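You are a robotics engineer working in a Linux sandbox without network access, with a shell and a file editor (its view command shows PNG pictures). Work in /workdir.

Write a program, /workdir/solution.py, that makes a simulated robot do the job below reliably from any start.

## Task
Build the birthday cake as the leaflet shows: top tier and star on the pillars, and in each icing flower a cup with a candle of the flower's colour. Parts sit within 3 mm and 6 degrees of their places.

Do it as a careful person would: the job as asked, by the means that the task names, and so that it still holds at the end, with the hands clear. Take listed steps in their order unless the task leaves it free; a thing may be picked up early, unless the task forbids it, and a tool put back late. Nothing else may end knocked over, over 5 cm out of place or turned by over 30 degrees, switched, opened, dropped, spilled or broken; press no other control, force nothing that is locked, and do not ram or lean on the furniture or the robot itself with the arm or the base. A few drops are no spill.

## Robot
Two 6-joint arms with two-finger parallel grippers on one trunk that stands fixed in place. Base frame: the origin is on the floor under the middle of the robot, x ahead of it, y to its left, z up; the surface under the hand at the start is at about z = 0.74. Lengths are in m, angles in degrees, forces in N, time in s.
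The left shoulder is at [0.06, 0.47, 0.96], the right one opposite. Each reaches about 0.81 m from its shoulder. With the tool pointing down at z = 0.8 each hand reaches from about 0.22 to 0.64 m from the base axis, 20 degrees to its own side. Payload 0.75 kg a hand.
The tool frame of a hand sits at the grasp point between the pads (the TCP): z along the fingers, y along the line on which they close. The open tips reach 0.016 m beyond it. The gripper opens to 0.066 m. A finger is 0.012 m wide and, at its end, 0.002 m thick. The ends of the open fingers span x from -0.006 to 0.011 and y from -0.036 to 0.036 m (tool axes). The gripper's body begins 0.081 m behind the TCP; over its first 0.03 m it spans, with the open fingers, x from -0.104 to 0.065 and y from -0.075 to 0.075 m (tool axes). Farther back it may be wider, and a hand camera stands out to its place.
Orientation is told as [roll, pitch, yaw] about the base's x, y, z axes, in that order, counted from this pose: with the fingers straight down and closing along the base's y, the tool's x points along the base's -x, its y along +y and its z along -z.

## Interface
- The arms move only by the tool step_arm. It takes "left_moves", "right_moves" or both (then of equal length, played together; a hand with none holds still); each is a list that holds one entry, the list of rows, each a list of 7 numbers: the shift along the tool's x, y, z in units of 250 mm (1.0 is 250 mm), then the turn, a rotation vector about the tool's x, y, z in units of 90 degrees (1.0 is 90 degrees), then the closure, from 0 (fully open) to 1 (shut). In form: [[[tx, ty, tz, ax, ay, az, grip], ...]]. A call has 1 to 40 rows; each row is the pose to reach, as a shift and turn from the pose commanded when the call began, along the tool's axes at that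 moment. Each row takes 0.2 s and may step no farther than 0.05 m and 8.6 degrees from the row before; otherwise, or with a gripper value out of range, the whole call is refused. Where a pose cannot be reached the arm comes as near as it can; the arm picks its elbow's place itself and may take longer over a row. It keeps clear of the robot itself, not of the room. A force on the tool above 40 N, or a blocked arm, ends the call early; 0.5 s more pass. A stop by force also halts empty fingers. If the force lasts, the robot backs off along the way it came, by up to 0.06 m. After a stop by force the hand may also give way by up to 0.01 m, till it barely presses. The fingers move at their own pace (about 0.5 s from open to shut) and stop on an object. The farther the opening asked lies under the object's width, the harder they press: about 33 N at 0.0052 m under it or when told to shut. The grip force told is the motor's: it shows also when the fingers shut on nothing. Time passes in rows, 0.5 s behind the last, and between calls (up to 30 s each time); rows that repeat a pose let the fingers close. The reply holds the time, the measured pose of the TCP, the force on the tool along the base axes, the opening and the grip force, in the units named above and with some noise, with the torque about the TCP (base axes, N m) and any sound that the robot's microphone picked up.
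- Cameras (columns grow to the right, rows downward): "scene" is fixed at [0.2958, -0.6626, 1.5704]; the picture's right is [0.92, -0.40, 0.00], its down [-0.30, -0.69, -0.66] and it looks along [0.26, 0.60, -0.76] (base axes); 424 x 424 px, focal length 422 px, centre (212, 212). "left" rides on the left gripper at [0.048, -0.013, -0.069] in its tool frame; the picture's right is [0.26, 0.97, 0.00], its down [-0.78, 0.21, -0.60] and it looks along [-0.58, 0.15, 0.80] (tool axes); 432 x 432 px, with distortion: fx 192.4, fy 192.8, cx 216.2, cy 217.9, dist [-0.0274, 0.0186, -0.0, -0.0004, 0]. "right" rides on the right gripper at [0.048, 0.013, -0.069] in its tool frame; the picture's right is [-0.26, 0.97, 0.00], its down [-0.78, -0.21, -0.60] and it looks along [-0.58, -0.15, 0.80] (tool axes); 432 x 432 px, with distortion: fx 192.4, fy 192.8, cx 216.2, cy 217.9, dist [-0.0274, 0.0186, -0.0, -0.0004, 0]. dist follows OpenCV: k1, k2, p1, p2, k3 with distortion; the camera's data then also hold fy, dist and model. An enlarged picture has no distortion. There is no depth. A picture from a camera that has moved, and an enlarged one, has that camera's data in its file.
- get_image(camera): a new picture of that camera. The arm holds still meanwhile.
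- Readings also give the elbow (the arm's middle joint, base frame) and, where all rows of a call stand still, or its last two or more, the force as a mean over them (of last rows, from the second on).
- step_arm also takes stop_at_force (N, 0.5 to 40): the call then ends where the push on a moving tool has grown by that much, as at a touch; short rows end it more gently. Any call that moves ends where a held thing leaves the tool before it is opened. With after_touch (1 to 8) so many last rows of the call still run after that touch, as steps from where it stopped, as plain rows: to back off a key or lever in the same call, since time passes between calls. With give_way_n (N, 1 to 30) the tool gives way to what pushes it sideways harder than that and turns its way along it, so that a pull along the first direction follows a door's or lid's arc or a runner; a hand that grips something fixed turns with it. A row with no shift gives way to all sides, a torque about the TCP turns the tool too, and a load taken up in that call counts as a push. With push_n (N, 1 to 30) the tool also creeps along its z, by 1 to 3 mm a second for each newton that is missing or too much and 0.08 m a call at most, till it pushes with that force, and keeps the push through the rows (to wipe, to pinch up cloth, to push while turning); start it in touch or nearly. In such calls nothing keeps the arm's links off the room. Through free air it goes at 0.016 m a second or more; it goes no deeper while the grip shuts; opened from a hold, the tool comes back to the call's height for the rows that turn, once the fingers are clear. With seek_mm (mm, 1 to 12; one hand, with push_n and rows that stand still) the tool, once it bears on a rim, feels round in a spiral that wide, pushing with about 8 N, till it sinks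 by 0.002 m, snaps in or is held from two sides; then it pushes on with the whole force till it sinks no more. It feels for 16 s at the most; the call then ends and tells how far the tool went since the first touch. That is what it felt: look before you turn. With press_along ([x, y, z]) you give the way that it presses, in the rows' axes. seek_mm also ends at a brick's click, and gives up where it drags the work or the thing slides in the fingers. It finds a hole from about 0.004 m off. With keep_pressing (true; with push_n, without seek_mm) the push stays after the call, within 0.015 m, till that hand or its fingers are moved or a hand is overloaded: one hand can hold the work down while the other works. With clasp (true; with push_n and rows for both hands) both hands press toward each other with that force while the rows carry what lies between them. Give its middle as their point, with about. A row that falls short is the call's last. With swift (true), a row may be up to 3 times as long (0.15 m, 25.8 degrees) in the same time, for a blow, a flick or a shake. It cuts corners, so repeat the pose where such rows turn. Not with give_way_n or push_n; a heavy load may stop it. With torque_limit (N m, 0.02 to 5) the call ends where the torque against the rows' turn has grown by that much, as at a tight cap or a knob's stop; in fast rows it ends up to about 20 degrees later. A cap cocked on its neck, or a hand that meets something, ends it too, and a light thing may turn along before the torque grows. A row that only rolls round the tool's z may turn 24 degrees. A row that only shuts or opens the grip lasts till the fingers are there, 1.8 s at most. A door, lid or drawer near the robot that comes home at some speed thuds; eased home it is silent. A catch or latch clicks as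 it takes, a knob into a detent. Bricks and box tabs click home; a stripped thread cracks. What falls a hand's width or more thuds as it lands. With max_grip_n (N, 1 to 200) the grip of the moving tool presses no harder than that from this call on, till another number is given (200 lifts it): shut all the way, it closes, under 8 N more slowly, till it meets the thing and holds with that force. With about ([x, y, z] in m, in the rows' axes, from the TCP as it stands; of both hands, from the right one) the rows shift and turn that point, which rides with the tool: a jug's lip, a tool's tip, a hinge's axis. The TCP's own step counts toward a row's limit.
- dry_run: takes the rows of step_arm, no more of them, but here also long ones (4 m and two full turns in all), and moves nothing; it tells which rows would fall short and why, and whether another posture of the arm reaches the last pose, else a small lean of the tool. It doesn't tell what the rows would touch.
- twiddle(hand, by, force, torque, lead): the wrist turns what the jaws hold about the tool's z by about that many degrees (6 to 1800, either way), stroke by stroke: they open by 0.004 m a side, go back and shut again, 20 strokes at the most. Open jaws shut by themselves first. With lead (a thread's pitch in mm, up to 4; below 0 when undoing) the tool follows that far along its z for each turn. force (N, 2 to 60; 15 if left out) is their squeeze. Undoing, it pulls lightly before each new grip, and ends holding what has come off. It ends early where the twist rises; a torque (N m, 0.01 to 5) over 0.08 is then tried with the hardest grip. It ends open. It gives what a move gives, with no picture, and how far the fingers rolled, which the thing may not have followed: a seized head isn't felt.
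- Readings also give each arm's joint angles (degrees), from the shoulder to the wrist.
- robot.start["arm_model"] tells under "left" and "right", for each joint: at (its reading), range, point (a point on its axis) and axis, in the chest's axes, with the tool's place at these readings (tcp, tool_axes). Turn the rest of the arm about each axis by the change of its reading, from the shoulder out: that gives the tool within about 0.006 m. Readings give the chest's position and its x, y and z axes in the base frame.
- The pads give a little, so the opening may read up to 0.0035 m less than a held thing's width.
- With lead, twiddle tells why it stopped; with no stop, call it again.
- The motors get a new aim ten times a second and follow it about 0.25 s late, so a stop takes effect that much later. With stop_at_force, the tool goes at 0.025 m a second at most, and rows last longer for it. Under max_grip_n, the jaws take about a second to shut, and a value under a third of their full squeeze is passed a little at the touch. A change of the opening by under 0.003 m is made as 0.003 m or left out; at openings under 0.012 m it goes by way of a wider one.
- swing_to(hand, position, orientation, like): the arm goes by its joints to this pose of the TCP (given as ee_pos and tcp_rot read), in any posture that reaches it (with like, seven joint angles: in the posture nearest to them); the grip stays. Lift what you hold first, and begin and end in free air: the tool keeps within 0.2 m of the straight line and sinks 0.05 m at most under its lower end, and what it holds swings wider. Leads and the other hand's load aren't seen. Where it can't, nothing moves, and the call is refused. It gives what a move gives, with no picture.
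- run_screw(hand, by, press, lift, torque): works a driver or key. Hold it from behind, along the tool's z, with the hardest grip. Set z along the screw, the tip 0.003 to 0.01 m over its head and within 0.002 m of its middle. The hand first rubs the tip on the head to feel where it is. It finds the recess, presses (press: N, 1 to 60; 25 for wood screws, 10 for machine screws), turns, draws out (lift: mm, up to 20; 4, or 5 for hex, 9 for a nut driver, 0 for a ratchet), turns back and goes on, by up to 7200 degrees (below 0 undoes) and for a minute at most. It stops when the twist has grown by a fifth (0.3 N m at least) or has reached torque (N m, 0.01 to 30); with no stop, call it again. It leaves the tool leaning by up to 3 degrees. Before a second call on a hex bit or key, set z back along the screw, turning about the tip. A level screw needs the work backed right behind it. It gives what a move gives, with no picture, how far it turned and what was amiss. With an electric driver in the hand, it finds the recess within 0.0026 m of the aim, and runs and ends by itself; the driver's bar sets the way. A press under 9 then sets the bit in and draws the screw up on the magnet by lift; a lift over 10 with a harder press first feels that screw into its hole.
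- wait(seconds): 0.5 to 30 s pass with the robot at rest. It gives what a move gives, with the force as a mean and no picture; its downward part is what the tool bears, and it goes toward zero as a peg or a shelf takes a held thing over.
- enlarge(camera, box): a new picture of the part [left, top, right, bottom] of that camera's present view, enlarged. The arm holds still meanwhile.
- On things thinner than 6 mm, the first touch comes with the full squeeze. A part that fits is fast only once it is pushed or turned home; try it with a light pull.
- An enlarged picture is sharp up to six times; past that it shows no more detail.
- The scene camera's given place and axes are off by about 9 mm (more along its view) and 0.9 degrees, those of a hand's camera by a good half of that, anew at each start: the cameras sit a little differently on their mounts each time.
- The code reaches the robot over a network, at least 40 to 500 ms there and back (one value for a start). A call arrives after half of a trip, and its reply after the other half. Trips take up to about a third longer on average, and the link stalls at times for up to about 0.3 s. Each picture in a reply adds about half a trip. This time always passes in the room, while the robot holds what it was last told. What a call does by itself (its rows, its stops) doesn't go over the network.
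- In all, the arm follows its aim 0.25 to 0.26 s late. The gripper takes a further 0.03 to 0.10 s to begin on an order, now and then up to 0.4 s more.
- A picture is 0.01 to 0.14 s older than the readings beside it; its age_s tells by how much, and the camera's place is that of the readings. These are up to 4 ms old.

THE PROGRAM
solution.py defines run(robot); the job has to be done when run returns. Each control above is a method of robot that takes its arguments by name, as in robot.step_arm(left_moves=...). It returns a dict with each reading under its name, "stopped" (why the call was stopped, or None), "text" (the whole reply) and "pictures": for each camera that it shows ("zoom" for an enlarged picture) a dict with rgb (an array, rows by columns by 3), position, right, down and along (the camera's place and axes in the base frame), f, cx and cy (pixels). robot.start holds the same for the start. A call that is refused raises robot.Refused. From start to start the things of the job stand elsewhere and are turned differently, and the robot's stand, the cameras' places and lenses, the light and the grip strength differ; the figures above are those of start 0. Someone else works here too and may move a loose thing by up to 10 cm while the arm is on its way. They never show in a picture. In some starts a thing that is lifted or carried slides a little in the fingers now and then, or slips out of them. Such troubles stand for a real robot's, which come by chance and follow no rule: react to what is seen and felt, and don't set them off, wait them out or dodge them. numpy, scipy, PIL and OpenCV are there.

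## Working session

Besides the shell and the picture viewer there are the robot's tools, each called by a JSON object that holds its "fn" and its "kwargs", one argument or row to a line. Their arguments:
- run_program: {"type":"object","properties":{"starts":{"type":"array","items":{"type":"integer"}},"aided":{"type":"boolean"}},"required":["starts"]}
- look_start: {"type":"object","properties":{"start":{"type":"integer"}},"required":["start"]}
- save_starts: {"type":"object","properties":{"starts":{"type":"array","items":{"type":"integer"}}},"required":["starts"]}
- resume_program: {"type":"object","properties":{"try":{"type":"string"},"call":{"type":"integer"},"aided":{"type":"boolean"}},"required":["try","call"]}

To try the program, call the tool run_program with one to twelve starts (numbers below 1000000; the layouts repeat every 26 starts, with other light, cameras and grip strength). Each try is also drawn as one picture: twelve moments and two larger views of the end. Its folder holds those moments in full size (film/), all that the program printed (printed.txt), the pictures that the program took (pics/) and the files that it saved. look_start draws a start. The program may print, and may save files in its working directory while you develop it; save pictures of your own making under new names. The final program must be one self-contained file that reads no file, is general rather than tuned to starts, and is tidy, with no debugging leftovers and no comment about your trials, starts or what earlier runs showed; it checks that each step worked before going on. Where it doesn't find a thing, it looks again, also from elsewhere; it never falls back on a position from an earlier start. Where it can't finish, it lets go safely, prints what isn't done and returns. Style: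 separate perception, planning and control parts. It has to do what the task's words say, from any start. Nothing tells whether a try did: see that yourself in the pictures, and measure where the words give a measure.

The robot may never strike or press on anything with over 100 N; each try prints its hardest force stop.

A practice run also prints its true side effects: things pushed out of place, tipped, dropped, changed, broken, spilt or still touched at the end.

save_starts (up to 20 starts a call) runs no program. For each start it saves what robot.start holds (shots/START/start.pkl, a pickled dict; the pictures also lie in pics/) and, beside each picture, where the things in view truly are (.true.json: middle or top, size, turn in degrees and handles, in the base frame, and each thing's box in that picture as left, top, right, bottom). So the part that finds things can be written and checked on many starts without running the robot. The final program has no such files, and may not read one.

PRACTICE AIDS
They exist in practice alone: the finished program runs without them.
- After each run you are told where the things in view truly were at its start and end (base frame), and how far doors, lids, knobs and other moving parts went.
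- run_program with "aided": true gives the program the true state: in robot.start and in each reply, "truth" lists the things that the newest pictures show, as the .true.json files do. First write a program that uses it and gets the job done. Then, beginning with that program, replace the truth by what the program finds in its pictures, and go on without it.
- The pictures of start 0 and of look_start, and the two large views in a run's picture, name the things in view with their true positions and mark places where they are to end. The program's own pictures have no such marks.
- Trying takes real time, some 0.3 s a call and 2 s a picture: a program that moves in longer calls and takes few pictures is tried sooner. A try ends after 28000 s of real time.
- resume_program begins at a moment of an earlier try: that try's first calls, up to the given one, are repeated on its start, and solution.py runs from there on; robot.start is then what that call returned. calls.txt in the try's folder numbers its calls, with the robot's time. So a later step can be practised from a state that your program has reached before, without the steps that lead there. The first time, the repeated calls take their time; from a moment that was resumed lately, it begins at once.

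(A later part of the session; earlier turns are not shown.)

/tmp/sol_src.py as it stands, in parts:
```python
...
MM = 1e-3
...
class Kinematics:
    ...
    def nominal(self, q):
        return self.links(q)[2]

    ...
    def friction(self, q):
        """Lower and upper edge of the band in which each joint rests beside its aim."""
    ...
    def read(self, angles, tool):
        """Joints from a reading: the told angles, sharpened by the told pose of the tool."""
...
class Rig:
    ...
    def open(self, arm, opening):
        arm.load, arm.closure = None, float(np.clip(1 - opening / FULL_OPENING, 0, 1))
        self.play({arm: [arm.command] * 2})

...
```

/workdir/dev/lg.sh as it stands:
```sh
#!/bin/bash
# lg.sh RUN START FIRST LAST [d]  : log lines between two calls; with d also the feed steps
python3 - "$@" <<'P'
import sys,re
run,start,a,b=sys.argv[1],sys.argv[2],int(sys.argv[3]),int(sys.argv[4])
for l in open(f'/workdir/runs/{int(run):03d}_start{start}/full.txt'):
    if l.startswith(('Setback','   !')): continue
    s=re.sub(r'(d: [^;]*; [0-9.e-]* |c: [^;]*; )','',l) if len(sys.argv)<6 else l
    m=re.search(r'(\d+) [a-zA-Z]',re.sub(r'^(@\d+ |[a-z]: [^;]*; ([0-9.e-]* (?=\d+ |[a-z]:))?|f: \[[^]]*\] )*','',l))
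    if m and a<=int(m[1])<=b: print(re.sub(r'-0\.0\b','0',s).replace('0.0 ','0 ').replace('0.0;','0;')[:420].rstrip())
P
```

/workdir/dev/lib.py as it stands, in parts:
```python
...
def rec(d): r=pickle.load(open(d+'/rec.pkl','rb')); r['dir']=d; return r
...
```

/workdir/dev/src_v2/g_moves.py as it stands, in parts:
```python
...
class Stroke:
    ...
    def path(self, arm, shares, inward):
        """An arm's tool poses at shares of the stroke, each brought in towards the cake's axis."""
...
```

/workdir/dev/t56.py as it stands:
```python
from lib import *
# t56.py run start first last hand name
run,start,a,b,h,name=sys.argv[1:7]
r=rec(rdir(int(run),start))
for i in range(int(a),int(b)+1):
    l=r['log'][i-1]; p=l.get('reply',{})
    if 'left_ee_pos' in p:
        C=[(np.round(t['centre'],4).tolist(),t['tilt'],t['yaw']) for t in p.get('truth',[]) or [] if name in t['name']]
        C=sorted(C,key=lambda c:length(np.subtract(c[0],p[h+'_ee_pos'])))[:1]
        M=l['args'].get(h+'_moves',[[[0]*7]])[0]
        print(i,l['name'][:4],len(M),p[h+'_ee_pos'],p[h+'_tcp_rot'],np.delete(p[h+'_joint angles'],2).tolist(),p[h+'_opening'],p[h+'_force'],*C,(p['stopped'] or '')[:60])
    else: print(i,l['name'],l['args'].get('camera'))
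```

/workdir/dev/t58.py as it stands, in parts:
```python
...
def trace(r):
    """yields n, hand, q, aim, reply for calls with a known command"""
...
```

View /workdir/pics/o.png

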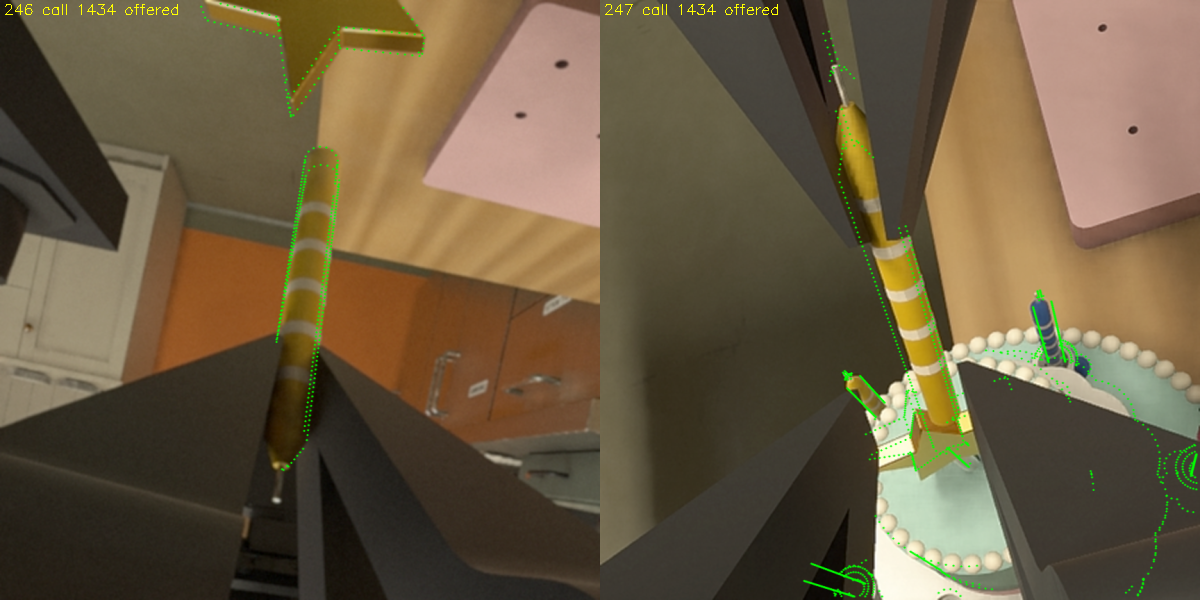

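```bash
cd /workdir/dev; cat > t62.py <<'P'
from t58 import *
import re,collections
V=[];O=collections.defaultdict(list)
for d in sorted(glob.glob('/workdir/runs/03[03]_*')):
    if not os.path.exists(d+'/rec.pkl'): continue
    txt=open(d+'/full.txt').read(); G={int(m[1]):(m[2],float(m[3])) for m in re.finditer(r'(\d+) gripped (\w+) [^;]*; ([0-9.e-]+)',txt)}
    for n,(name,o) in G.items(): O[name].append(round(o*1000,1))
    r=rec(d)
    for n,h,K,q,aim,p in trace(r):
        if n-1 in G and h+'_moves' in r['log'][n-1]['args'] and r['log'][n-1]['args'][h+'_moves'][0][-1][6]==1:
            free=aim+np.clip(q-aim,*K.friction(q)); V.append(((K.nominal(free)-K.nominal(q))[2,3]/MM,d[-10:],n,G[n-1][0]))
V.sort(); print(np.percentile([v[0] for v in V],[0,10,50,90]).round(1)); print([(round(v[0],1),)+v[1:] for v in V[-14:]])
for k,v in O.items(): print(k,sorted(collections.Counter(np.round(v).astype(int).tolist()).items()),max(v))
P
python3 t62.py;  ./lg.sh 33 83 405 560 | grep -a 'TRANS\|grip\|block\|SETB\|confirm' | cut -c1-130 | head -24; ./lg.sh 33 61 440 520 | grep -a 'TRANS\|grip\|block\|SETB\|confirm' | cut -c1-130 | head -12;  ./lg.sh 33 48 250 330 d | cut -c1-420
```

```text
[-4.1 -0.   0.6  1.9]
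[(np.float64(3.5), '30_start43', 1225, 'candle'), (np.float64(3.5), '33_start50', 574, 'cup'), (np.float64(3.9), '33_start46', 805, 'plate'), (np.float64(4.0), '33_start50', 978, 'tier'), (np.float64(4.4), '33_start59', 1000, 'candle'), (np.float64(5.7), '33_start50', 1323, 'candle'), (np.float64(11.9), '33_start49', 381, 'cup'), (np.float64(13.8), '33_start49', 901, 'cup'), (np.float64(17.6), '33_start49', 1231, 'cup'), (np.float64(23.7), '33_start49', 542, 'cup'), (np.float64(27.8), '33_start49', 487, 'cup'), (np.float64(29.0), '33_start49', 458, 'cup'), (np.float64(29.1), '33_start49', 516, 'cup'), (np.float64(29.9), '33_start49', 430, 'cup')]
pillar [(12, 32), (13, 48)] 12.9
cup [(2, 4), (3, 26), (11, 1), (12, 3), (13, 25), (14, 116), (15, 11), (16, 3)] 15.9
plate [(10, 16), (11, 5)] 10.6
tier [(55, 1), (56, 10), (57, 8)] 57.3
star [(4, 13), (5, 3), (36, 1)] 36.5
candle [(3, 1), (4, 32), (5, 95), (7, 1)] 7.1
409 confirm [0.96/146] 0 0.1 -2.2 / -0.2 -0.2 0.3;
416 blocked cup 0.6 0.4 4.6 / -0.2 -0.3 0.3;
418 SETBACK a cup could not be taken
429 confirm [0.96/146] -0.4 -0.5 -1.8 / 0.3 0.4 0.1;
436 blocked cup 0.8 -0.3 4.6 / -0.7 -1.1 -0.2;
438 SETBACK a cup could not be taken
448 confirm [0.92/146] -1.2 -0.6 -1.3 / -0.1 0.6 0.2;
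456 gripped cup -0.2 0.2 -0.5 / -0.4 0.4 0; 0.0028
474 gripped cup 0.4 1.0 0.6 / 0.6 -0.8 -0.1; 0.014
@477 477 TRANSFER right cup 417.7 -18.8 1027.5; cup 357.5 -37.8 822.3; 0.11 0
@498 498 TRANSFER left cup 607.0 411.1 747.0; HAND 416.9 -17.7 1032.1; 0.61 1
502 confirm [0.91/158] 0.1 0.2 -1.4 / -0.1 0.3 0.1;
508 gripped cup -0.5 0.7 -0.2 / -0.2 0.3 -0.3; 0.0028
524 gripped cup -0.9 -2.5 -3.3 / 0 -0.1 0; 0.0136
@527 527 TRANSFER right cup 416.2 -19.6 1034.0; cup 321.9 17.9 822.2; 0.24 0
@551 551 TRANSFER left cup 212.3 504.8 746.5; HAND 410.3 -9.4 1014.7; 0.81 2
556 confirm [0.92/124] -0.7 0.6 -1.1 / 0.2 0.1 -0.1;
@440 440 TRANSFER left cup 516.7 378.6 746.4; cup 528.9 -36.4 822.1; 1.41 0
445 confirm [0.83/142] 0.8 0 -2.5 / 0 0.1 -0.7;
451 blocked cup 0.2 0.1 6.6 / 0 -0.5 -0.5;
453 SETBACK a cup could not be taken
@510 510 TRANSFER left cup 518.4 379.8 744.3; cup 528.9 -36.4 822.1; 1.56 0
514 confirm [0.95/144] -1.4 -0.7 0 / 0.1 1.1 -0.4;
520 blocked cup 0.8 0.5 5.1 / -0.2 -0.9 -0.8;
255 measure [0.88/306] 0 0 0 / 0 0 0; [0.91/175] 0 -0.2 -0.1 / 0 0 0.1;
255 slid 0.1 -0.9 0.1 / 0 0.1 -0.1; doubt 0.15
259 measure [0.87/324] 0 0 0 / -0.1 0 0; [0.92/202] -0.3 0.1 0 / 0 0 0;
259 slid -0.4 0.4 0.1 / 0 -0.1 -0.1; doubt 0.15
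259 aligned -0.3 0.2 -1.5 / -0.1 0.1 -0.2;
c: -0.4 0.1 7.5; c: 0.2 1.5 7.3; c: -1.7 0.2 1.6; c: -1.6 0.2 -0.1; c: 0 0.2 10.7; c: -0.6 0.6 8.6; c: 0.3 0 6.4; c: 1.7 0 6.3; c: 1.1 0.4 4.8; c: 0.5 1.5 5.0; c: -1.5 0.2 1.3; c: -1.2 0.1 9.3; c: 1.5 0.5 10.5; c: -1.1 0.1 6.6; c: 0.6 -0.1 6.3; c: 0.8 -0.7 4.9; c: 0 -0.5 2.9; d: 0.2 -0.1 36.4; 0 d: 0 0 28.7; 0 d: 0.9 0.2 24.5; 0 d: 0.7 0.5 20.3; 0 d: 0.7 0.7 19.6; 2.98 d: 0.8 0.9 18.4; 5.49 281 in 17.41 -1.9 -1.1 17.
282 SETBACK the pillar did not go in
@282 282 TRANSFER right pillar 549.3 -9.4 887.7; pillar 493.0 37.5 822.1; 0.31 0
288 measure [0.86/306] 0 0 0 / 0 0 0; [0.96/271] 0.4 -0.1 -0.1 / 0 0 -0.1;
288 slid 0.3 0 -0.2 / 0 -0.2 0; doubt 0.16
292 measure [0.87/324] 0 0 0 / 0 0 0; [0.97/263] -0.1 0 0.1 / 0 0 0;
292 slid 0 0 0.3 / 0 0.1 -0.1; doubt 0.16
292 aligned 0 0.1 -1.6 / 0 0.1 -0.1;
c: 0 0.1 7.4; c: 1.0 0.4 7.0; c: -0.7 -1.1 1.1; c: -0.9 -1.4 6.1; c: -2.8 -0.4 2.1; c: -1.8 0.4 1.4; c: -1.9 -0.4 9.7; c: -0.1 0.5 9.4; c: 0 0.9 8.1; c: -0.6 0.2 5.0; c: -0.8 -0.7 1.7; c: 0.1 -0.4 1.4; d: 1.3 0.9 40.4; 6.53 304 in 39.35 -0.6 -0.4 39.3 / 2.0 -3.1 0.6;
305 SETBACK the pillar did not go in
@305 305 TRANSFER right pillar 494.0 37.7 888.7; pillar 549.6 -9.8 822.1; 0.20 0
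312 measure [0.87/299] 0 0 0 / 0 0 0; [0.92/125] 0.1 0.6 -0.1 / 0 0 -0.1;
312 slid 0 -0.1 0 / -0.2 0.1 0; doubt 0.13
316 measure [0.85/305] 0 0 0 / 0 0 0; [0.91/119] -0.2 0.1 -0.1 / 0 0 0;
316 slid -0.3 0 -0.8 / -0.1 0.1 0; doubt 0.13
316 aligned -0.5 -0.5 -1.8 / 0.1 0.1 0;
c: -0.6 -0.4 7.2; c: -1.0 -0.6 3.9; c: -0.6 0.4 2.6; d: -0.3 0.1 35.8; 0 d: 0.1 0.3 31.2; 0 d: -0.1 -0.4 26.1; 0 d: -0.2 -0.6 20.2; 0 d: -0.5 -0.2 15.3; 0 d: 0.2 0.4 12.1; 0 d: 0.5 0.4 10.1; 1.47 d: 0 -0.1 4.5; 0 d: -0.2 0.1 2.3; 0 d: -0.1 0.3 1.0; 0.29 d: 0.1 0.4 -0.1; 0 329 in -1.14 0.2 0.6 -1.1 / -0.4 0.1 0.6;
```

```bash
cd /workdir/dev; ./lg.sh 33 83 404 457 d | grep -a 'TRANS\|grip\|block' | cut -c1-260; python3 t56.py 33 83 410 417 left cup | cut -c1-200; python3 t56.py 33 83 452 456 left cup | cut -c1-200; ./lg.sh 33 61 440 640 d | grep -a 'TRANS\|grip\|block' | cut -c1-260; python3 t56.py 33 61 446 452 left cup | cut -c1-200;  python3 t56.py 33 48 260 281 right pillar | cut -c1-200
```

```text
d: 2.4 -1.6 15.2; 0 d: 0.6 -0.6 7.7; 0 d: -0.1 -0.2 5.2; 0.59 d: 0.5 0.3 4.8; 2.71 d: 0.6 0.3 4.6; 4.80 416 blocked cup 0.6 0.4 4.6 / -0.2 -0.3 0.3;
d: 2.2 -1.7 15.1; 0 d: 1.2 -0.9 8.0; 0 d: 0.6 -0.7 5.0; 0.0648 d: 0.8 -0.5 4.6; 2.07 d: 1.0 -0.4 4.4; 4.11 436 blocked cup 0.8 -0.3 4.6 / -0.7 -1.1 -0.2;
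d: -0.6 0 12.2; 0 d: 0.9 -0.6 6.9; 0 d: 1.1 -1.0 3.2; 0 d: 0.1 -0.4 1.1; 0 d: 0.6 -0.4 0; 0 456 gripped cup -0.2 0.2 -0.5 / -0.4 0.4 0; 0.0028
410 step 2 [0.2006, 0.3197, 0.7842] [-20.2, 23.8, -51.2] [34.5, 19.5, 133.3, 15.4, 56.5, -24.3] 0.0238 [0.1, 2.1, 5.6] ([0.221, 0.505, 0.747], 86, -160.0) 
411 step 2 [0.2029, 0.3178, 0.7745] [-20.0, 23.5, -50.7] [34.5, 21.5, 132.9, 15.9, 54.5, -24.8] 0.0238 [-7.0, 3.6, 6.3] ([0.221, 0.505, 0.747], 86, -160.0) 
412 step 3 [0.2035, 0.3178, 0.7652] [-19.8, 22.8, -50.6] [34.4, 23.0, 133.2, 16.4, 52.1, -25.6] 0.0238 [3.3, -1.9, 4.6] ([0.221, 0.505, 0.747], 86, -160.0) 
413 step 2 [0.2017, 0.3189, 0.7577] [-19.8, 22.8, -50.5] [34.4, 24.3, 133.5, 16.9, 50.5, -26.2] 0.0238 [3.7, -1.3, 5.1] ([0.221, 0.505, 0.747], 86, -160.0) 
414 step 1 [0.2009, 0.3192, 0.7552] [-19.8, 22.8, -50.5] [34.4, 24.8, 133.6, 17.0, 50.0, -26.4] 0.0238 [4.6, -1.5, 11.1] ([0.221, 0.505, 0.747], 86, -160.0) 
415 step 1 [0.2015, 0.3197, 0.7546] [-20.1, 23.4, -50.6] [34.2, 25.3, 133.1, 16.8, 50.7, -26.3] 0.0227 [-8.3, 7.8, 20.7] ([0.221, 0.505, 0.747], 86, -160.0) 
416 step 1 [0.2017, 0.3198, 0.7544] [-20.1, 23.6, -50.6] [34.2, 25.5, 133.0, 16.8, 50.8, -26.3] 0.0224 [-8.5, 9.7, 29.7] ([0.221, 0.505, 0.747], 86, -160.0) 
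417 step 2 [0.2017, 0.3198, 0.7544] [-20.2, 23.6, -50.6] [34.2, 25.5, 132.9, 16.8, 50.9, -26.3] 0.0224 [-8.2, 8.7, 30.0] ([0.221, 0.505, 0.747], 86, -160.0) 
452 step 1 [0.3425, 0.1926, 0.7751] [0.1, -43.3, -175.2] [32.4, 48.9, 80.8, 24.6, 87.4, -152.3] 0.0119 [-13.5, 8.0, 4.3] ([0.425, 0.079, 0.821], 0, -6.0) 
453 step 1 [0.3428, 0.1922, 0.7714] [-0.1, -43.5, -175.1] [32.4, 49.6, 80.4, 24.6, 87.4, -152.3] 0.0119 [-12.4, 7.2, 5.4] ([0.425, 0.079, 0.821], 0, -6.0) 
454 step 1 [0.3417, 0.1929, 0.7693] [0.0, -43.4, -175.2] [32.4, 49.6, 80.8, 24.6, 86.8, -152.6] 0.0119 [5.5, -2.7, 1.9] ([0.425, 0.079, 0.821], 0, -6.0) 
455 step 1 [0.3422, 0.1929, 0.7682] [0.3, -43.2, -175.3] [32.4, 49.6, 80.9, 24.6, 86.5, -152.8] 0.0119 [3.7, -2.6, 3.2] ([0.425, 0.079, 0.821], 0, -6.0) 
456 step 2 [0.3413, 0.1935, 0.7678] [0.6, -43.4, -175.6] [32.3, 49.6, 81.1, 24.8, 86.4, -153.2] 0.0028 [3.7, -2.4, 5.4] ([0.425, 0.079, 0.821], 0, -6.0) 
@440 440 TRANSFER left cup 516.7 378.6 746.4; cup 528.9 -36.4 822.1; 1.41 0
d: 0.5 -1.0 15.0; 0 d: -0.4 -0.4 7.5; 0 d: 0.7 -0.2 6.8; 2.81 d: 0.3 0.2 6.6; 5.93 451 blocked cup 0.2 0.1 6.6 / 0 -0.5 -0.5;
@510 510 TRANSFER left cup 518.4 379.8 744.3; cup 528.9 -36.4 822.1; 1.56 0
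d: 0.9 0.2 12.9; 0 d: 0.1 0.2 5.9; 0 d: 0.3 0.2 5.8; 2.84 d: 0.9 0.6 5.0; 4.68 520 blocked cup 0.8 0.5 5.1 / -0.2 -0.9 -0.8;
d: 1.5 -0.3 13.2; 0 d: 0.5 -0.1 6.8; 0 d: 0.6 0.6 5.3; 1.42 d: 0.8 0.8 4.8; 3.45 d: 0.8 1.2 4.2; 5.11 539 blocked cup 0.6 1.2 4.4 / -0.2 -1.3 -0.4;
d: -0.5 0.6 11.1; 0 d: -0.1 -0.2 5.6; 0 d: -0.6 -0.1 3.3; 0 d: -0.2 0.6 0.9; 0 d: 0.6 -0.4 0.1; 0 559 gripped cup 0.7 -0.6 0.2 / 0.4 0.4 -0.1; 0.0027
d: 3.9 -10.2 -0.1; 0 d: 3.4 -5.4 0.4; 0 d: 2.3 -2.5 0; 0 d: 0.9 -0.7 -1.9; 0 d: 1.5 0.2 -3.0; 0 581 gripped cup 0.4 1.3 -1.6 / -0.6 1.6 -0.3; 0.0133
@584 584 TRANSFER right cup 503.3 -74.9 1022.4; cup 560.2 -94.5 822.0; 0.28 0
@605 605 TRANSFER left cup 444.9 120.9 745.7; cup 528.8 -37.9 822.0; 0.62 0
d: -0.1 -0.4 11.8; 0 d: 0 -0.6 5.9; 0 d: 0.3 -1.2 3.4; 0 d: -0.1 -1.1 1.1; 0 d: -0.7 -0.5 0.1; 0 618 gripped cup 0.6 -0.6 0.3 / 0.4 0.3 0.1; 0.0139
446 step 1 [0.5289, 0.3844, 0.7986] [-30.6, 28.1, -15.6] [1.0, 61.4, 48.3, 23.6, 103.6, -8.2] 0.0235 [-28.9, 1.2, 3.5] ([0.504, 0.381, 0.747], 86, 71.0) 
447 step 1 [0.5314, 0.3833, 0.7918] [-30.1, 27.5, -15.4] [1.1, 62.2, 47.7, 23.4, 102.7, -8.3] 0.0235 [-14.3, 0.6, 5.3] ([0.504, 0.381, 0.747], 86, 71.0) 
448 step 3 [0.5299, 0.382, 0.7809] [-29.9, 26.9, -15.3] [1.3, 62.3, 49.5, 23.3, 100.3, -9.2] 0.0235 [6.5, 0.6, 4.4] ([0.503, 0.38, 0.747], 86, 71.0) 
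449 step 2 [0.5291, 0.3824, 0.7734] [-30.1, 27.5, -15.4] [1.2, 63.5, 48.7, 23.2, 100.5, -9.3] 0.0235 [-28.3, -0.6, 5.1] ([0.503, 0.38, 0.747], 86, 71.0) 
450 step 1 [0.5302, 0.3827, 0.7727] [-30.2, 27.6, -15.6] [1.2, 64.1, 47.8, 23.2, 101.0, -9.2] 0.0232 [-31.9, 1.1, 9.8] ([0.503, 0.38, 0.747], 86, 71.0) 
451 step 1 [0.5298, 0.383, 0.7725] [-30.1, 27.6, -15.6] [1.2, 64.0, 48.1, 23.2, 100.8, -9.3] 0.023 [19.0, -0.2, 9.6] ([0.503, 0.38, 0.747], 86, 71.0) 
452 step 2 [0.5298, 0.3831, 0.7725] [-30.2, 27.5, -15.5] [1.1, 64.0, 48.1, 23.3, 100.8, -9.3] 0.023 [20.7, 1.2, 9.5] ([0.503, 0.38, 0.747], 86, 71.0) 
260 step 1 [0.5561, -0.0201, 0.9066] [-2.4, 67.6, -88.3] [27.5, 58.6, 47.5, 72.8, 62.9, 83.7] 0.0127 [-9.4, -4.0, 4.0] ([0.549, -0.005, 0.876], 0, 69.0) 
261 step 2 [0.5544, -0.0214, 0.9009] [-2.2, 67.7, -87.8] [27.4, 58.6, 48.5, 73.4, 62.9, 82.2] 0.0127 [3.6, 1.9, 3.4] ([0.547, -0.006, 0.87], 1, 70.0) 
262 step 1 [0.555, -0.0213, 0.8992] [-3.1, 67.7, -88.8] [27.4, 58.9, 48.4, 73.4, 62.9, 82.5] 0.0127 [-23.0, -11.1, 3.7] ([0.547, -0.006, 0.869], 0, 70.0) 
263 step 4 [0.556, -0.0215, 0.91] [-2.7, 67.7, -88.6] [27.4, 58.1, 47.8, 72.7, 63.1, 83.9] 0.0127 [7.9, 5.4, -8.0] ([0.549, -0.006, 0.879], 0, 69.0) 
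264 step 3 [0.5549, -0.0216, 0.9078] [-0.3, 68.2, -85.9] [27.3, 58.0, 48.7, 73.6, 63.1, 81.8] 0.0127 [20.5, 11.0, -3.6] ([0.547, -0.006, 0.877], 1, 70.0) 
265 step 2 [0.5553, -0.0227, 0.9055] [1.3, 68.5, -84.4] [27.2, 58.0, 49.4, 74.3, 62.8, 80.3] 0.0127 [4.3, 1.9, -0.4] ([0.548, -0.007, 0.875], 2, 70.0) 
266 step 1 [0.5564, -0.0228, 0.9054] [1.8, 68.5, -84.2] [27.2, 58.0, 49.4, 74.4, 62.5, 80.2] 0.0127 [3.0, 0.6, -1.4] ([0.549, -0.007, 0.875], 2, 70.0) 
267 step 1 [0.5559, -0.0224, 0.9039] [1.6, 68.5, -84.4] [27.3, 58.0, 49.7, 74.6, 62.3, 79.9] 0.0127 [14.7, 4.8, -2.1] ([0.548, -0.007, 0.874], 2, 70.0) 
268 step 1 [0.5553, -0.0213, 0.9041] [1.7, 68.5, -84.3] [27.4, 58.0, 49.7, 74.7, 62.3, 79.9] 0.0127 [14.0, 6.0, -1.4] ([0.548, -0.006, 0.874], 2, 70.0) 
269 step 1 [0.5537, -0.0223, 0.9004] [0.8, 68.3, -85.1] [27.4, 58.0, 50.3, 74.7, 62.3, 79.6] 0.0127 [16.5, 9.0, -3.2] ([0.546, -0.007, 0.87], 2, 70.0) 
270 step 2 [0.5541, -0.0223, 0.9085] [0.2, 68.3, -85.8] [27.4, 57.4, 50.0, 74.1, 62.6, 81.0] 0.0127 [2.4, 3.1, -7.2] ([0.547, -0.007, 0.878], 2, 70.0) 
271 step 3 [0.5551, -0.0229, 0.9095] [5.1, 68.8, -80.7] [27.2, 57.4, 50.2, 74.9, 62.6, 78.5] 0.0127 [16.0, 7.2, -1.7] ([0.548, -0.007, 0.879], 4, 70.0) 
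272 step 2 [0.5535, -0.0228, 0.9057] [2.5, 68.6, -83.4] [27.3, 57.3, 50.8, 74.9, 62.3, 79.0] 0.0127 [15.9, 7.2, -7.3] ([0.546, -0.007, 0.875], 3, 70.0) 
273 step 3 [0.5539, -0.0238, 0.9052] [6.2, 68.9, -79.6] [27.2, 57.3, 51.2, 75.6, 62.2, 77.0] 0.0127 [10.2, 5.3, -0.6] ([0.547, -0.008, 0.875], 4, 70.0) 
274 step 1 [0.5542, -0.0242, 0.9038] [5.8, 68.8, -80.2] [27.2, 57.3, 51.4, 75.6, 62.0, 77.0] 0.0127 [14.7, 5.2, -1.6] ([0.547, -0.009, 0.874], 4, 70.0) 
275 step 1 [0.5536, -0.024, 0.9018] [5.6, 68.9, -80.5] [27.2, 57.3, 51.9, 75.9, 61.8, 76.6] 0.0127 [15.2, 6.6, -1.7] ([0.546, -0.008, 0.872], 4, 70.0) 
276 step 3 [0.553, -0.0241, 0.8981] [8.3, 69.1, -77.9] [27.2, 57.3, 52.8, 76.9, 61.4, 74.4] 0.0127 [3.5, -0.2, 2.6] ([0.546, -0.008, 0.868], 5, 70.0) 
277 step 3 [0.5524, -0.0244, 0.8904] [9.8, 69.3, -76.4] [27.2, 58.0, 53.3, 77.8, 61.2, 72.5] 0.0127 [-2.7, -1.1, 5.0] ([0.545, -0.009, 0.86], 5, 71.0) 
278 step 1 [0.5541, -0.0239, 0.8862] [7.6, 69.3, -78.7] [27.2, 58.8, 52.4, 77.6, 61.2, 73.5] 0.0127 [-22.7, -10.9, 4.6] ([0.547, -0.008, 0.856], 5, 70.0) 
279 step 2 [0.5534, -0.0239, 0.8819] [9.7, 69.4, -76.6] [27.2, 59.0, 53.0, 78.3, 61.0, 71.8] 0.0127 [4.1, 1.5, 4.7] ([0.546, -0.008, 0.852], 5, 71.0) 
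280 step 1 [0.5533, -0.0241, 0.8811] [10.0, 69.6, -76.3] [27.2, 59.1, 53.1, 78.7, 60.9, 71.3] 0.0127 [-2.9, -1.2, 6.8] ([0.546, -0.008, 0.851], 6, 71.0) 
281 step 1 [0.5536, -0.0241, 0.8799] [9.7, 69.9, -76.8] [27.2, 59.3, 53.1, 79.0, 60.9, 71.2] 0.0127 [-1.2, -3.3, 7.9] ([0.546, -0.008, 0.85], 5, 70.0) 
```

```bash
cd /workdir; wc -l src/*.py; cat dev/build.sh; cat dev/ed.py; cat dev/x8.py; ls dev
```

```text
   206 src/a_geometry.py
   449 src/b_models.py
   218 src/c_fitting.py
   340 src/d_finding.py
   206 src/f_planning.py
   404 src/g_moves.py
   262 src/h_control.py
   344 src/i_scout.py
   148 src/j_handling.py
   127 src/k_job.py
  2704 total
#!/bin/bash
cd /workdir; cat src/[a-z]_*.py dev/shim.py dev/$1 > solution.py; python3 -c "import ast;ast.parse(open('/workdir/solution.py').read())"
def sub(f,a,b,n=1):
    f=f if '/' in f else [g for g in __import__('glob').glob('/workdir/src/*.py') if g.split('/')[-1].startswith(f+'_')][0]
    s=open(f).read(); assert s.count(a)>=1,(f,a[:60],s.count(a)); assert n==0 or s.count(a)==n,(f,a[:60],s.count(a)); open(f,'w').write(s.replace(a,b))
def between(f,a,z,b):
    f=[g for g in __import__('glob').glob('/workdir/src/*.py') if g.split('/')[-1].startswith(f+'_')][0]
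    s=open(f).read(); assert s.count(a)==1,(a,s.count(a)); i=s.index(a); j=s.index(z,i+len(a)) if z else len(s); open(f,'w').write(s[:i]+b+s[j:])
def main(robot):
    job=Job(robot); setjob(job); job.build(); job.finish()
    print('# setbacks',job.setbacks,'undone',[str(p) for p in job.world.places if not p.part])
run=dev(main)
build.sh
caketop.npy
cal1.py
cal2.py
cal3.py
cal4.py
common.py
e1.py
e2.py
e3.py
e4.py
e5.py
e6.py
e7.py
ed.py
feas.py
fine.pkl
fr.py
gripview.py
kin.py
lg.py
lg.sh
lib.py
obs5.pkl
old_h_job.py
old_i_handling.py
partview.py
prof.py
sb.sh
seqs.pkl
shim.py
show.py
sight6.pkl
sim.py
src_v1
src_v2
src_v3
src_v4
t1.py
t10.py
t11.py
t12.py
t13.py
t14.py
t15.py
t16.py
t17.py
t18.py
t19.py
t2.py
t20.py
t21.py
t22.py
t23.py
t24.py
t25.py
t26.py
t27.py
t28.py
t29.py
t3.py
t30.py
t31.py
t32.py
t33.py
t34.py
t35.py
t36.py
t37.py
t38.py
t39.py
t4.py
t40.py
t41.py
t42.py
t43.py
t44.py
t45.py
t46.py
t47.py
t48.py
t49.py
t5.py
t50.py
t51.py
t52.py
t53.py
t54.py
t55.py
t56.py
t57.py
t58.py
t59.py
t6.py
t60.py
t61.py
t62.py
t7.py
t8.py
t9.py
truth.py
verdict.py
worlds
x1.py
x10.py
x11.py
x2.py
x3.py
x4.py
x5.py
x6.py
x7.py
x8.py
x9.py
```

```bash
cd /workdir; cat src/h_control.py
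```

```text
# ======================================================================================
# Control: the arms with their soft, sticking joints, and their cameras
# ======================================================================================

class Lost(Trouble):
    """A part is not where it was, in the fingers or on the table."""

    def __init__(self, part, message):
        super().__init__(f"a {part.name} {message}")
        self.part = part


class Arm:
    """What is known of one arm: its readings, what it was last told, and what it holds."""

    def __init__(self, hand, readings):
        self.hand, self.kinematics = hand, Kinematics(hand)
        self.home = np.array([-10 if hand == "left" else 10, -15, 92, 0, 88, 0]) * DEG
        self.q, self.closure, self.squeeze = None, 0.0, 200
        self.load, self.hold = None, None    # a held part, and its pose in the tool frame
        self.grip = None                     # how it is held
        self.camera_offsets = []             # of the camera's told place from the readings
        self.lens = readings["pictures"][hand]
        self.update(readings)
        self.guess_command()

    def update(self, readings):
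        told = Rotation.from_euler("xyz", readings[f"{self.hand}_tcp_rot"], degrees=True).as_matrix()
        tool = make_pose(told, readings[f"{self.hand}_ee_pos"]) @ TOOL_DOWN
        self.q = self.kinematics.read(readings[f"{self.hand}_joint angles"], tool)
        self.opening = readings[f"{self.hand}_opening"]

    def guess_command(self):
        """After a stop the command is not known exactly; the next journey sets it anew."""
        self.command = self.kinematics.nominal(self.q - self.kinematics.friction(self.q).mean(0))
        self.sure, self.band_errors = False, np.zeros((2, 6))

    @property
    def tool(self):
        return self.kinematics.tool(self.q)

    @property
    def eye(self):
        return apply(self.tool, self.kinematics.eye()[:3, 3])

    @property
    def aim(self):
        return self.kinematics.nominal_joints(self.command)

    def postures(self, tools):
        """Joint readings for tool poses, even a little outside the working ranges."""
        q = self.kinematics.nominal_joints(inverse(self.kinematics.base()) @ np.array(tools))
        if np.isnan(q).any():
            raise Trouble(f"the {self.hand} arm cannot reach so far")
        return q - self.kinematics.errors[:6]

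    def band(self, q):
        return [edge + error for edge, error in zip(self.kinematics.friction(q), self.band_errors)]

    def learn_band(self, moved):
        """A joint that has just moved rests at the trailing edge of its friction band."""
        off, (low, high) = self.q - self.aim, self.band(self.q)
        trailing = [(moved > 0.08 * DEG) & (2 * off < low + high), (moved < -0.08 * DEG) & (2 * off > low + high)]
        trust = np.where([off < low, off > high], 0.8, 0.4 * np.array(trailing))
        self.band_errors = np.clip(self.band_errors + trust * (off - [low, high]), -1.5 * DEG, 1.5 * DEG)
        if np.abs(moved).max() > 8 * DEG:
            self.band_errors *= 0.3

    def aims_for(self, postures):
        """Aims that draw the joints through the postures in spite of weight and friction."""
        postures = np.vstack([self.q, postures])
        low, high = self.band(postures)
        shares = [np.clip((self.q - self.aim - low[0]) / (high[0] - low[0]), 0, 1)]
        for step in np.diff(postures, axis=0):
            shares.append(np.clip(shares[-1] - step / (0.1 * DEG), 0, 1))
        return (postures - low - np.array(shares) * (high - low))[1:]

    def command_for(self, point, goal):
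        """The command, shifted but not turned, that brings a point of the tool towards a goal."""
        probes = np.vstack([np.zeros(3), np.eye(3) * MM])
        aims = self.kinematics.nominal_joints(shift(probes) @ self.command)
        places = apply(self.kinematics.tool(self.q + np.vstack([np.zeros(6), np.eye(6) * 1e-4])), point)
        by_shift, by_joint = (aims[1:] - aims[0]).T / MM, (places[1:] - places[0]).T / 1e-4
        off, (low, high), step = self.q - aims[0], self.band(self.q), np.zeros(3)
        for _ in range(30):
            pulled = off - by_shift @ step
            moved = np.clip(pulled, np.minimum(low, off), np.maximum(high, off)) - pulled
            step += 0.6 * (goal - places[0] - by_joint @ moved)
        if not np.isfinite(step).all():
            raise Trouble(f"the {self.hand} arm is at the end of its reach")
        return shift(step) @ self.command

    def true_camera(self, told):
        """The true pose of the camera for the pose that a picture is told with."""
        return self.kinematics.tool(self.joints_at(told)) @ self.kinematics.eye()

    def joints_at(self, told):
        offset = np.median(self.camera_offsets, axis=0)
        return self.kinematics.nominal_joints(shift(-offset) @ told @ inverse(self.kinematics.mount))


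def told_pose(picture):
    axes = np.array([picture["right"], picture["down"], picture["along"]]).T
    return make_pose(Rotation.from_matrix(axes).as_matrix(), picture["position"])


class Rig:
    """Moves the arms and takes their pictures."""

    def __init__(self, robot):
        self.robot = robot
        self.arms = [Arm(hand, robot.start) for hand in HANDS]
        self.moves = 0

    def other(self, arm):
        return self.arms[arm is self.arms[0]]

    def call(self, name, **arguments):
        try:
            reply = getattr(self.robot, name)(**arguments)
        except self.robot.Refused as refusal:
            raise Trouble(f"{name} was refused: {refusal}") from None
        if "left_ee_pos" in reply:
            self.moves += 1
            for arm in self.arms:
                arm.update(reply)
                if arm.load:
                    arm.load.pose = arm.tool @ arm.hold
        return reply

    def play(self, commands, **options):
        """Sends rows of commanded poses, given for one arm or, equally many, for both."""
        for first in range(0, len(next(iter(commands.values()))), 40):
            moves, before = {}, {arm: arm.q for arm in commands}
            for arm, poses in commands.items():
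                poses = np.array(poses[first:first + 40])
                steps = difference(inverse(arm.command) @ poses, np.eye(4)) / np.repeat([0.25, np.pi / 2], 3)
                moves[f"{arm.hand}_moves"] = [np.c_[steps, [arm.closure] * len(steps)].tolist()]
            reply = self.call("step_arm", **moves, **options)
            for arm, poses in commands.items():
                arm.command = poses[first:first + 40][-1]
                arm.learn_band(arm.q - before[arm])
                if reply["stopped"]:
                    arm.guess_command()
            for arm in self.arms:
                if arm.load and not arm.grip.is_met_at(arm.opening, 0.3):
                    part, arm.load = arm.load, None
                    raise Lost(part, "slipped out of the fingers")
            if reply["stopped"]:
                raise Trouble(f"the arm was stopped: {reply['stopped']}")

    def rows(self, arm, postures, pace):
        """Commanded poses that lead through the postures at a pace (metres a row)."""
        aims = np.vstack([arm.aim, arm.aims_for(postures)])
        aims = np.vstack([np.linspace(a, b, 4, endpoint=False) for a, b in zip(aims, aims[1:])] + [aims[-1]])
        poses = arm.kinematics.nominal(aims)
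        steps = difference(poses[1:], poses[:-1])
        effort = np.max([length(steps[:, :3]) / pace, length(steps[:, 3:]) / (8 * DEG),
                         np.abs(np.diff(aims, axis=0)).max(1) / (12 * DEG)], axis=0)
        effort = np.r_[0, np.cumsum(effort + 1e-9)]
        at = np.linspace(0, effort[-1], int(effort[-1]) + 2)[1:]
        return list(arm.kinematics.nominal(np.stack([np.interp(at, effort, a) for a in aims.T], -1)))

    def travel(self, arm, waypoints):
        """Goes through free air, evenly by the joints from each posture to the next."""
        self.resume(arm)
        for goal in waypoints:
            self.play({arm: self.rows(arm, np.linspace(arm.q, goal, 12)[1:], 0.045)})

    def resume(self, arm):
        """Makes the command known again by naming a pose where the arm stands."""
        if not arm.sure:
            aim = arm.q - arm.kinematics.friction(arm.q).mean(0)
            pose = arm.kinematics.nominal(aim)
            angles = Rotation.from_matrix((pose @ TOOL_DOWN)[:3, :3]).as_euler("xyz", degrees=True)
            self.call("swing_to", hand=arm.hand, position=pose[:3, 3].tolist(), orientation=angles.tolist(),
                      like=np.insert(np.degrees(aim * arm.kinematics.signs), 2, 0).tolist())
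            arm.command, arm.sure = pose, True

    def line(self, arm, goal, pace=0.012):
        """Moves the tool straight to a pose."""
        start = arm.tool
        way = difference(goal, start)
        shares = np.linspace(0, 1, int(length(way[:3]) / 0.004) + 3)[1:]
        self.play({arm: self.rows(arm, arm.postures([nudged(start, way * s) for s in shares]), pace)})

    def lift(self, arm, height, pace=0.012):
        self.line(arm, shift(height * Z) @ arm.tool, pace)

    def creep(self, arm, point, goal, step):
        """One fine step of a point of the tool, steering sideways for a goal; returns where it is then."""
        here = apply(arm.tool, point)
        aside = goal - here - (goal - here) @ unit(step) * unit(step)
        way = arm.command_for(point, here + step + 0.6 * aside)[:3, 3] - arm.command[:3, 3]
        count = int(length(way) / 0.006) + 1
        self.play({arm: [shift(way * (n + 1) / count) @ arm.command for n in range(count)]})
        return apply(arm.tool, point)

    def feed(self, arm, point, goal, stride, ahead=-Z, lag_limit=4 * MM):
        """Feeds a point of the tool ahead to a goal, steering sideways; returns the way that is left.

        The joints never turn back. A tool that falls behind is bearing on something, and ends it.
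        """
        left, lag = (goal - apply(arm.tool, point)) @ ahead, 0.0
        for _ in range(40):
            if left < 0.6 * MM or lag > lag_limit:
                break
            step, before = min(left, np.clip(left / 2, 2 * MM, stride)), left
            here = self.creep(arm, point, goal, step * ahead)
            left = (goal - here) @ ahead
            lag = max(0.0, lag + step - 1.3 * (before - left))
            LOG('   down', (here - goal) / MM, lag / MM)
        return left

    def approach(self, arm, point, goal, ahead=-Z):
        """Comes up to a tool pose along a direction; returns the way that is left."""
        way = (goal - arm.tool)[:3, 3] @ ahead
        for gone in (0.007, 0.014):
            self.line(arm, shift((gone - way) * ahead) @ goal)
        return self.feed(arm, point, apply(goal, point), 0.01, ahead)

    def aim_at(self, arm, point, mouth):
        """Steers a point of the tool down to just over the mouth of a hole; returns whether it got there."""
        for _ in range(40):
            off = apply(arm.tool, point) - mouth
            LOG('   centre', off / MM)
            if off[2] < 3.2 * MM and length(off[:2]) < 0.8 * MM:
                return True
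            if off[2] < 1.5 * MM:
                self.lift(arm, 8 * MM)
            else:
                self.creep(arm, point, mouth, -Z * np.clip(0.4 * (off[2] - 2 * MM), 0.5 * MM, 2 * MM))
        return False

    def open(self, arm, opening):
        arm.load, arm.closure = None, float(np.clip(1 - opening / FULL_OPENING, 0, 1))
        self.play({arm: [arm.command] * 2})

    def shut(self, arm, squeeze=200):
        options = {"max_grip_n": squeeze} if squeeze != arm.squeeze else {}
        arm.closure, arm.squeeze = 1.0, squeeze
        self.play({arm: [arm.command] * 2}, **options)

    def picture(self, arm, target=None, radius=0.0):
        """A view from an arm's camera: the whole of it, or enlarged round a ball."""
        if target is None:
            picture = self.call("get_image", camera=arm.hand)["pictures"][arm.hand]
        else:
            whole = View(arm.lens, arm.tool @ arm.kinematics.eye())
            pixels = whole.project(target + radius * np.vstack([whole.pose[:3, :2].T, -whole.pose[:3, :2].T]))
            half = np.clip(np.ptp(pixels, axis=0).max() / 2, 36, whole.size.min() / 2)
            middle = np.clip(pixels.mean(0), half, whole.size - half)
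            box = np.rint(np.r_[middle - half, middle + half]).astype(int).tolist()
            picture = self.call("enlarge", camera=arm.hand, box=box)["pictures"]["zoom"]
        told = told_pose(picture)
        arm.camera_offsets.append(told[:3, 3] - (arm.kinematics.nominal(arm.q) @ arm.kinematics.mount)[:3, 3])
        hands = [thing for a in self.arms for thing in arm_things(a, a.q, a.opening)]
        view = View(picture, arm.true_camera(told), (arm.hand, self.moves), hands)
        view.told = told
        return view
```

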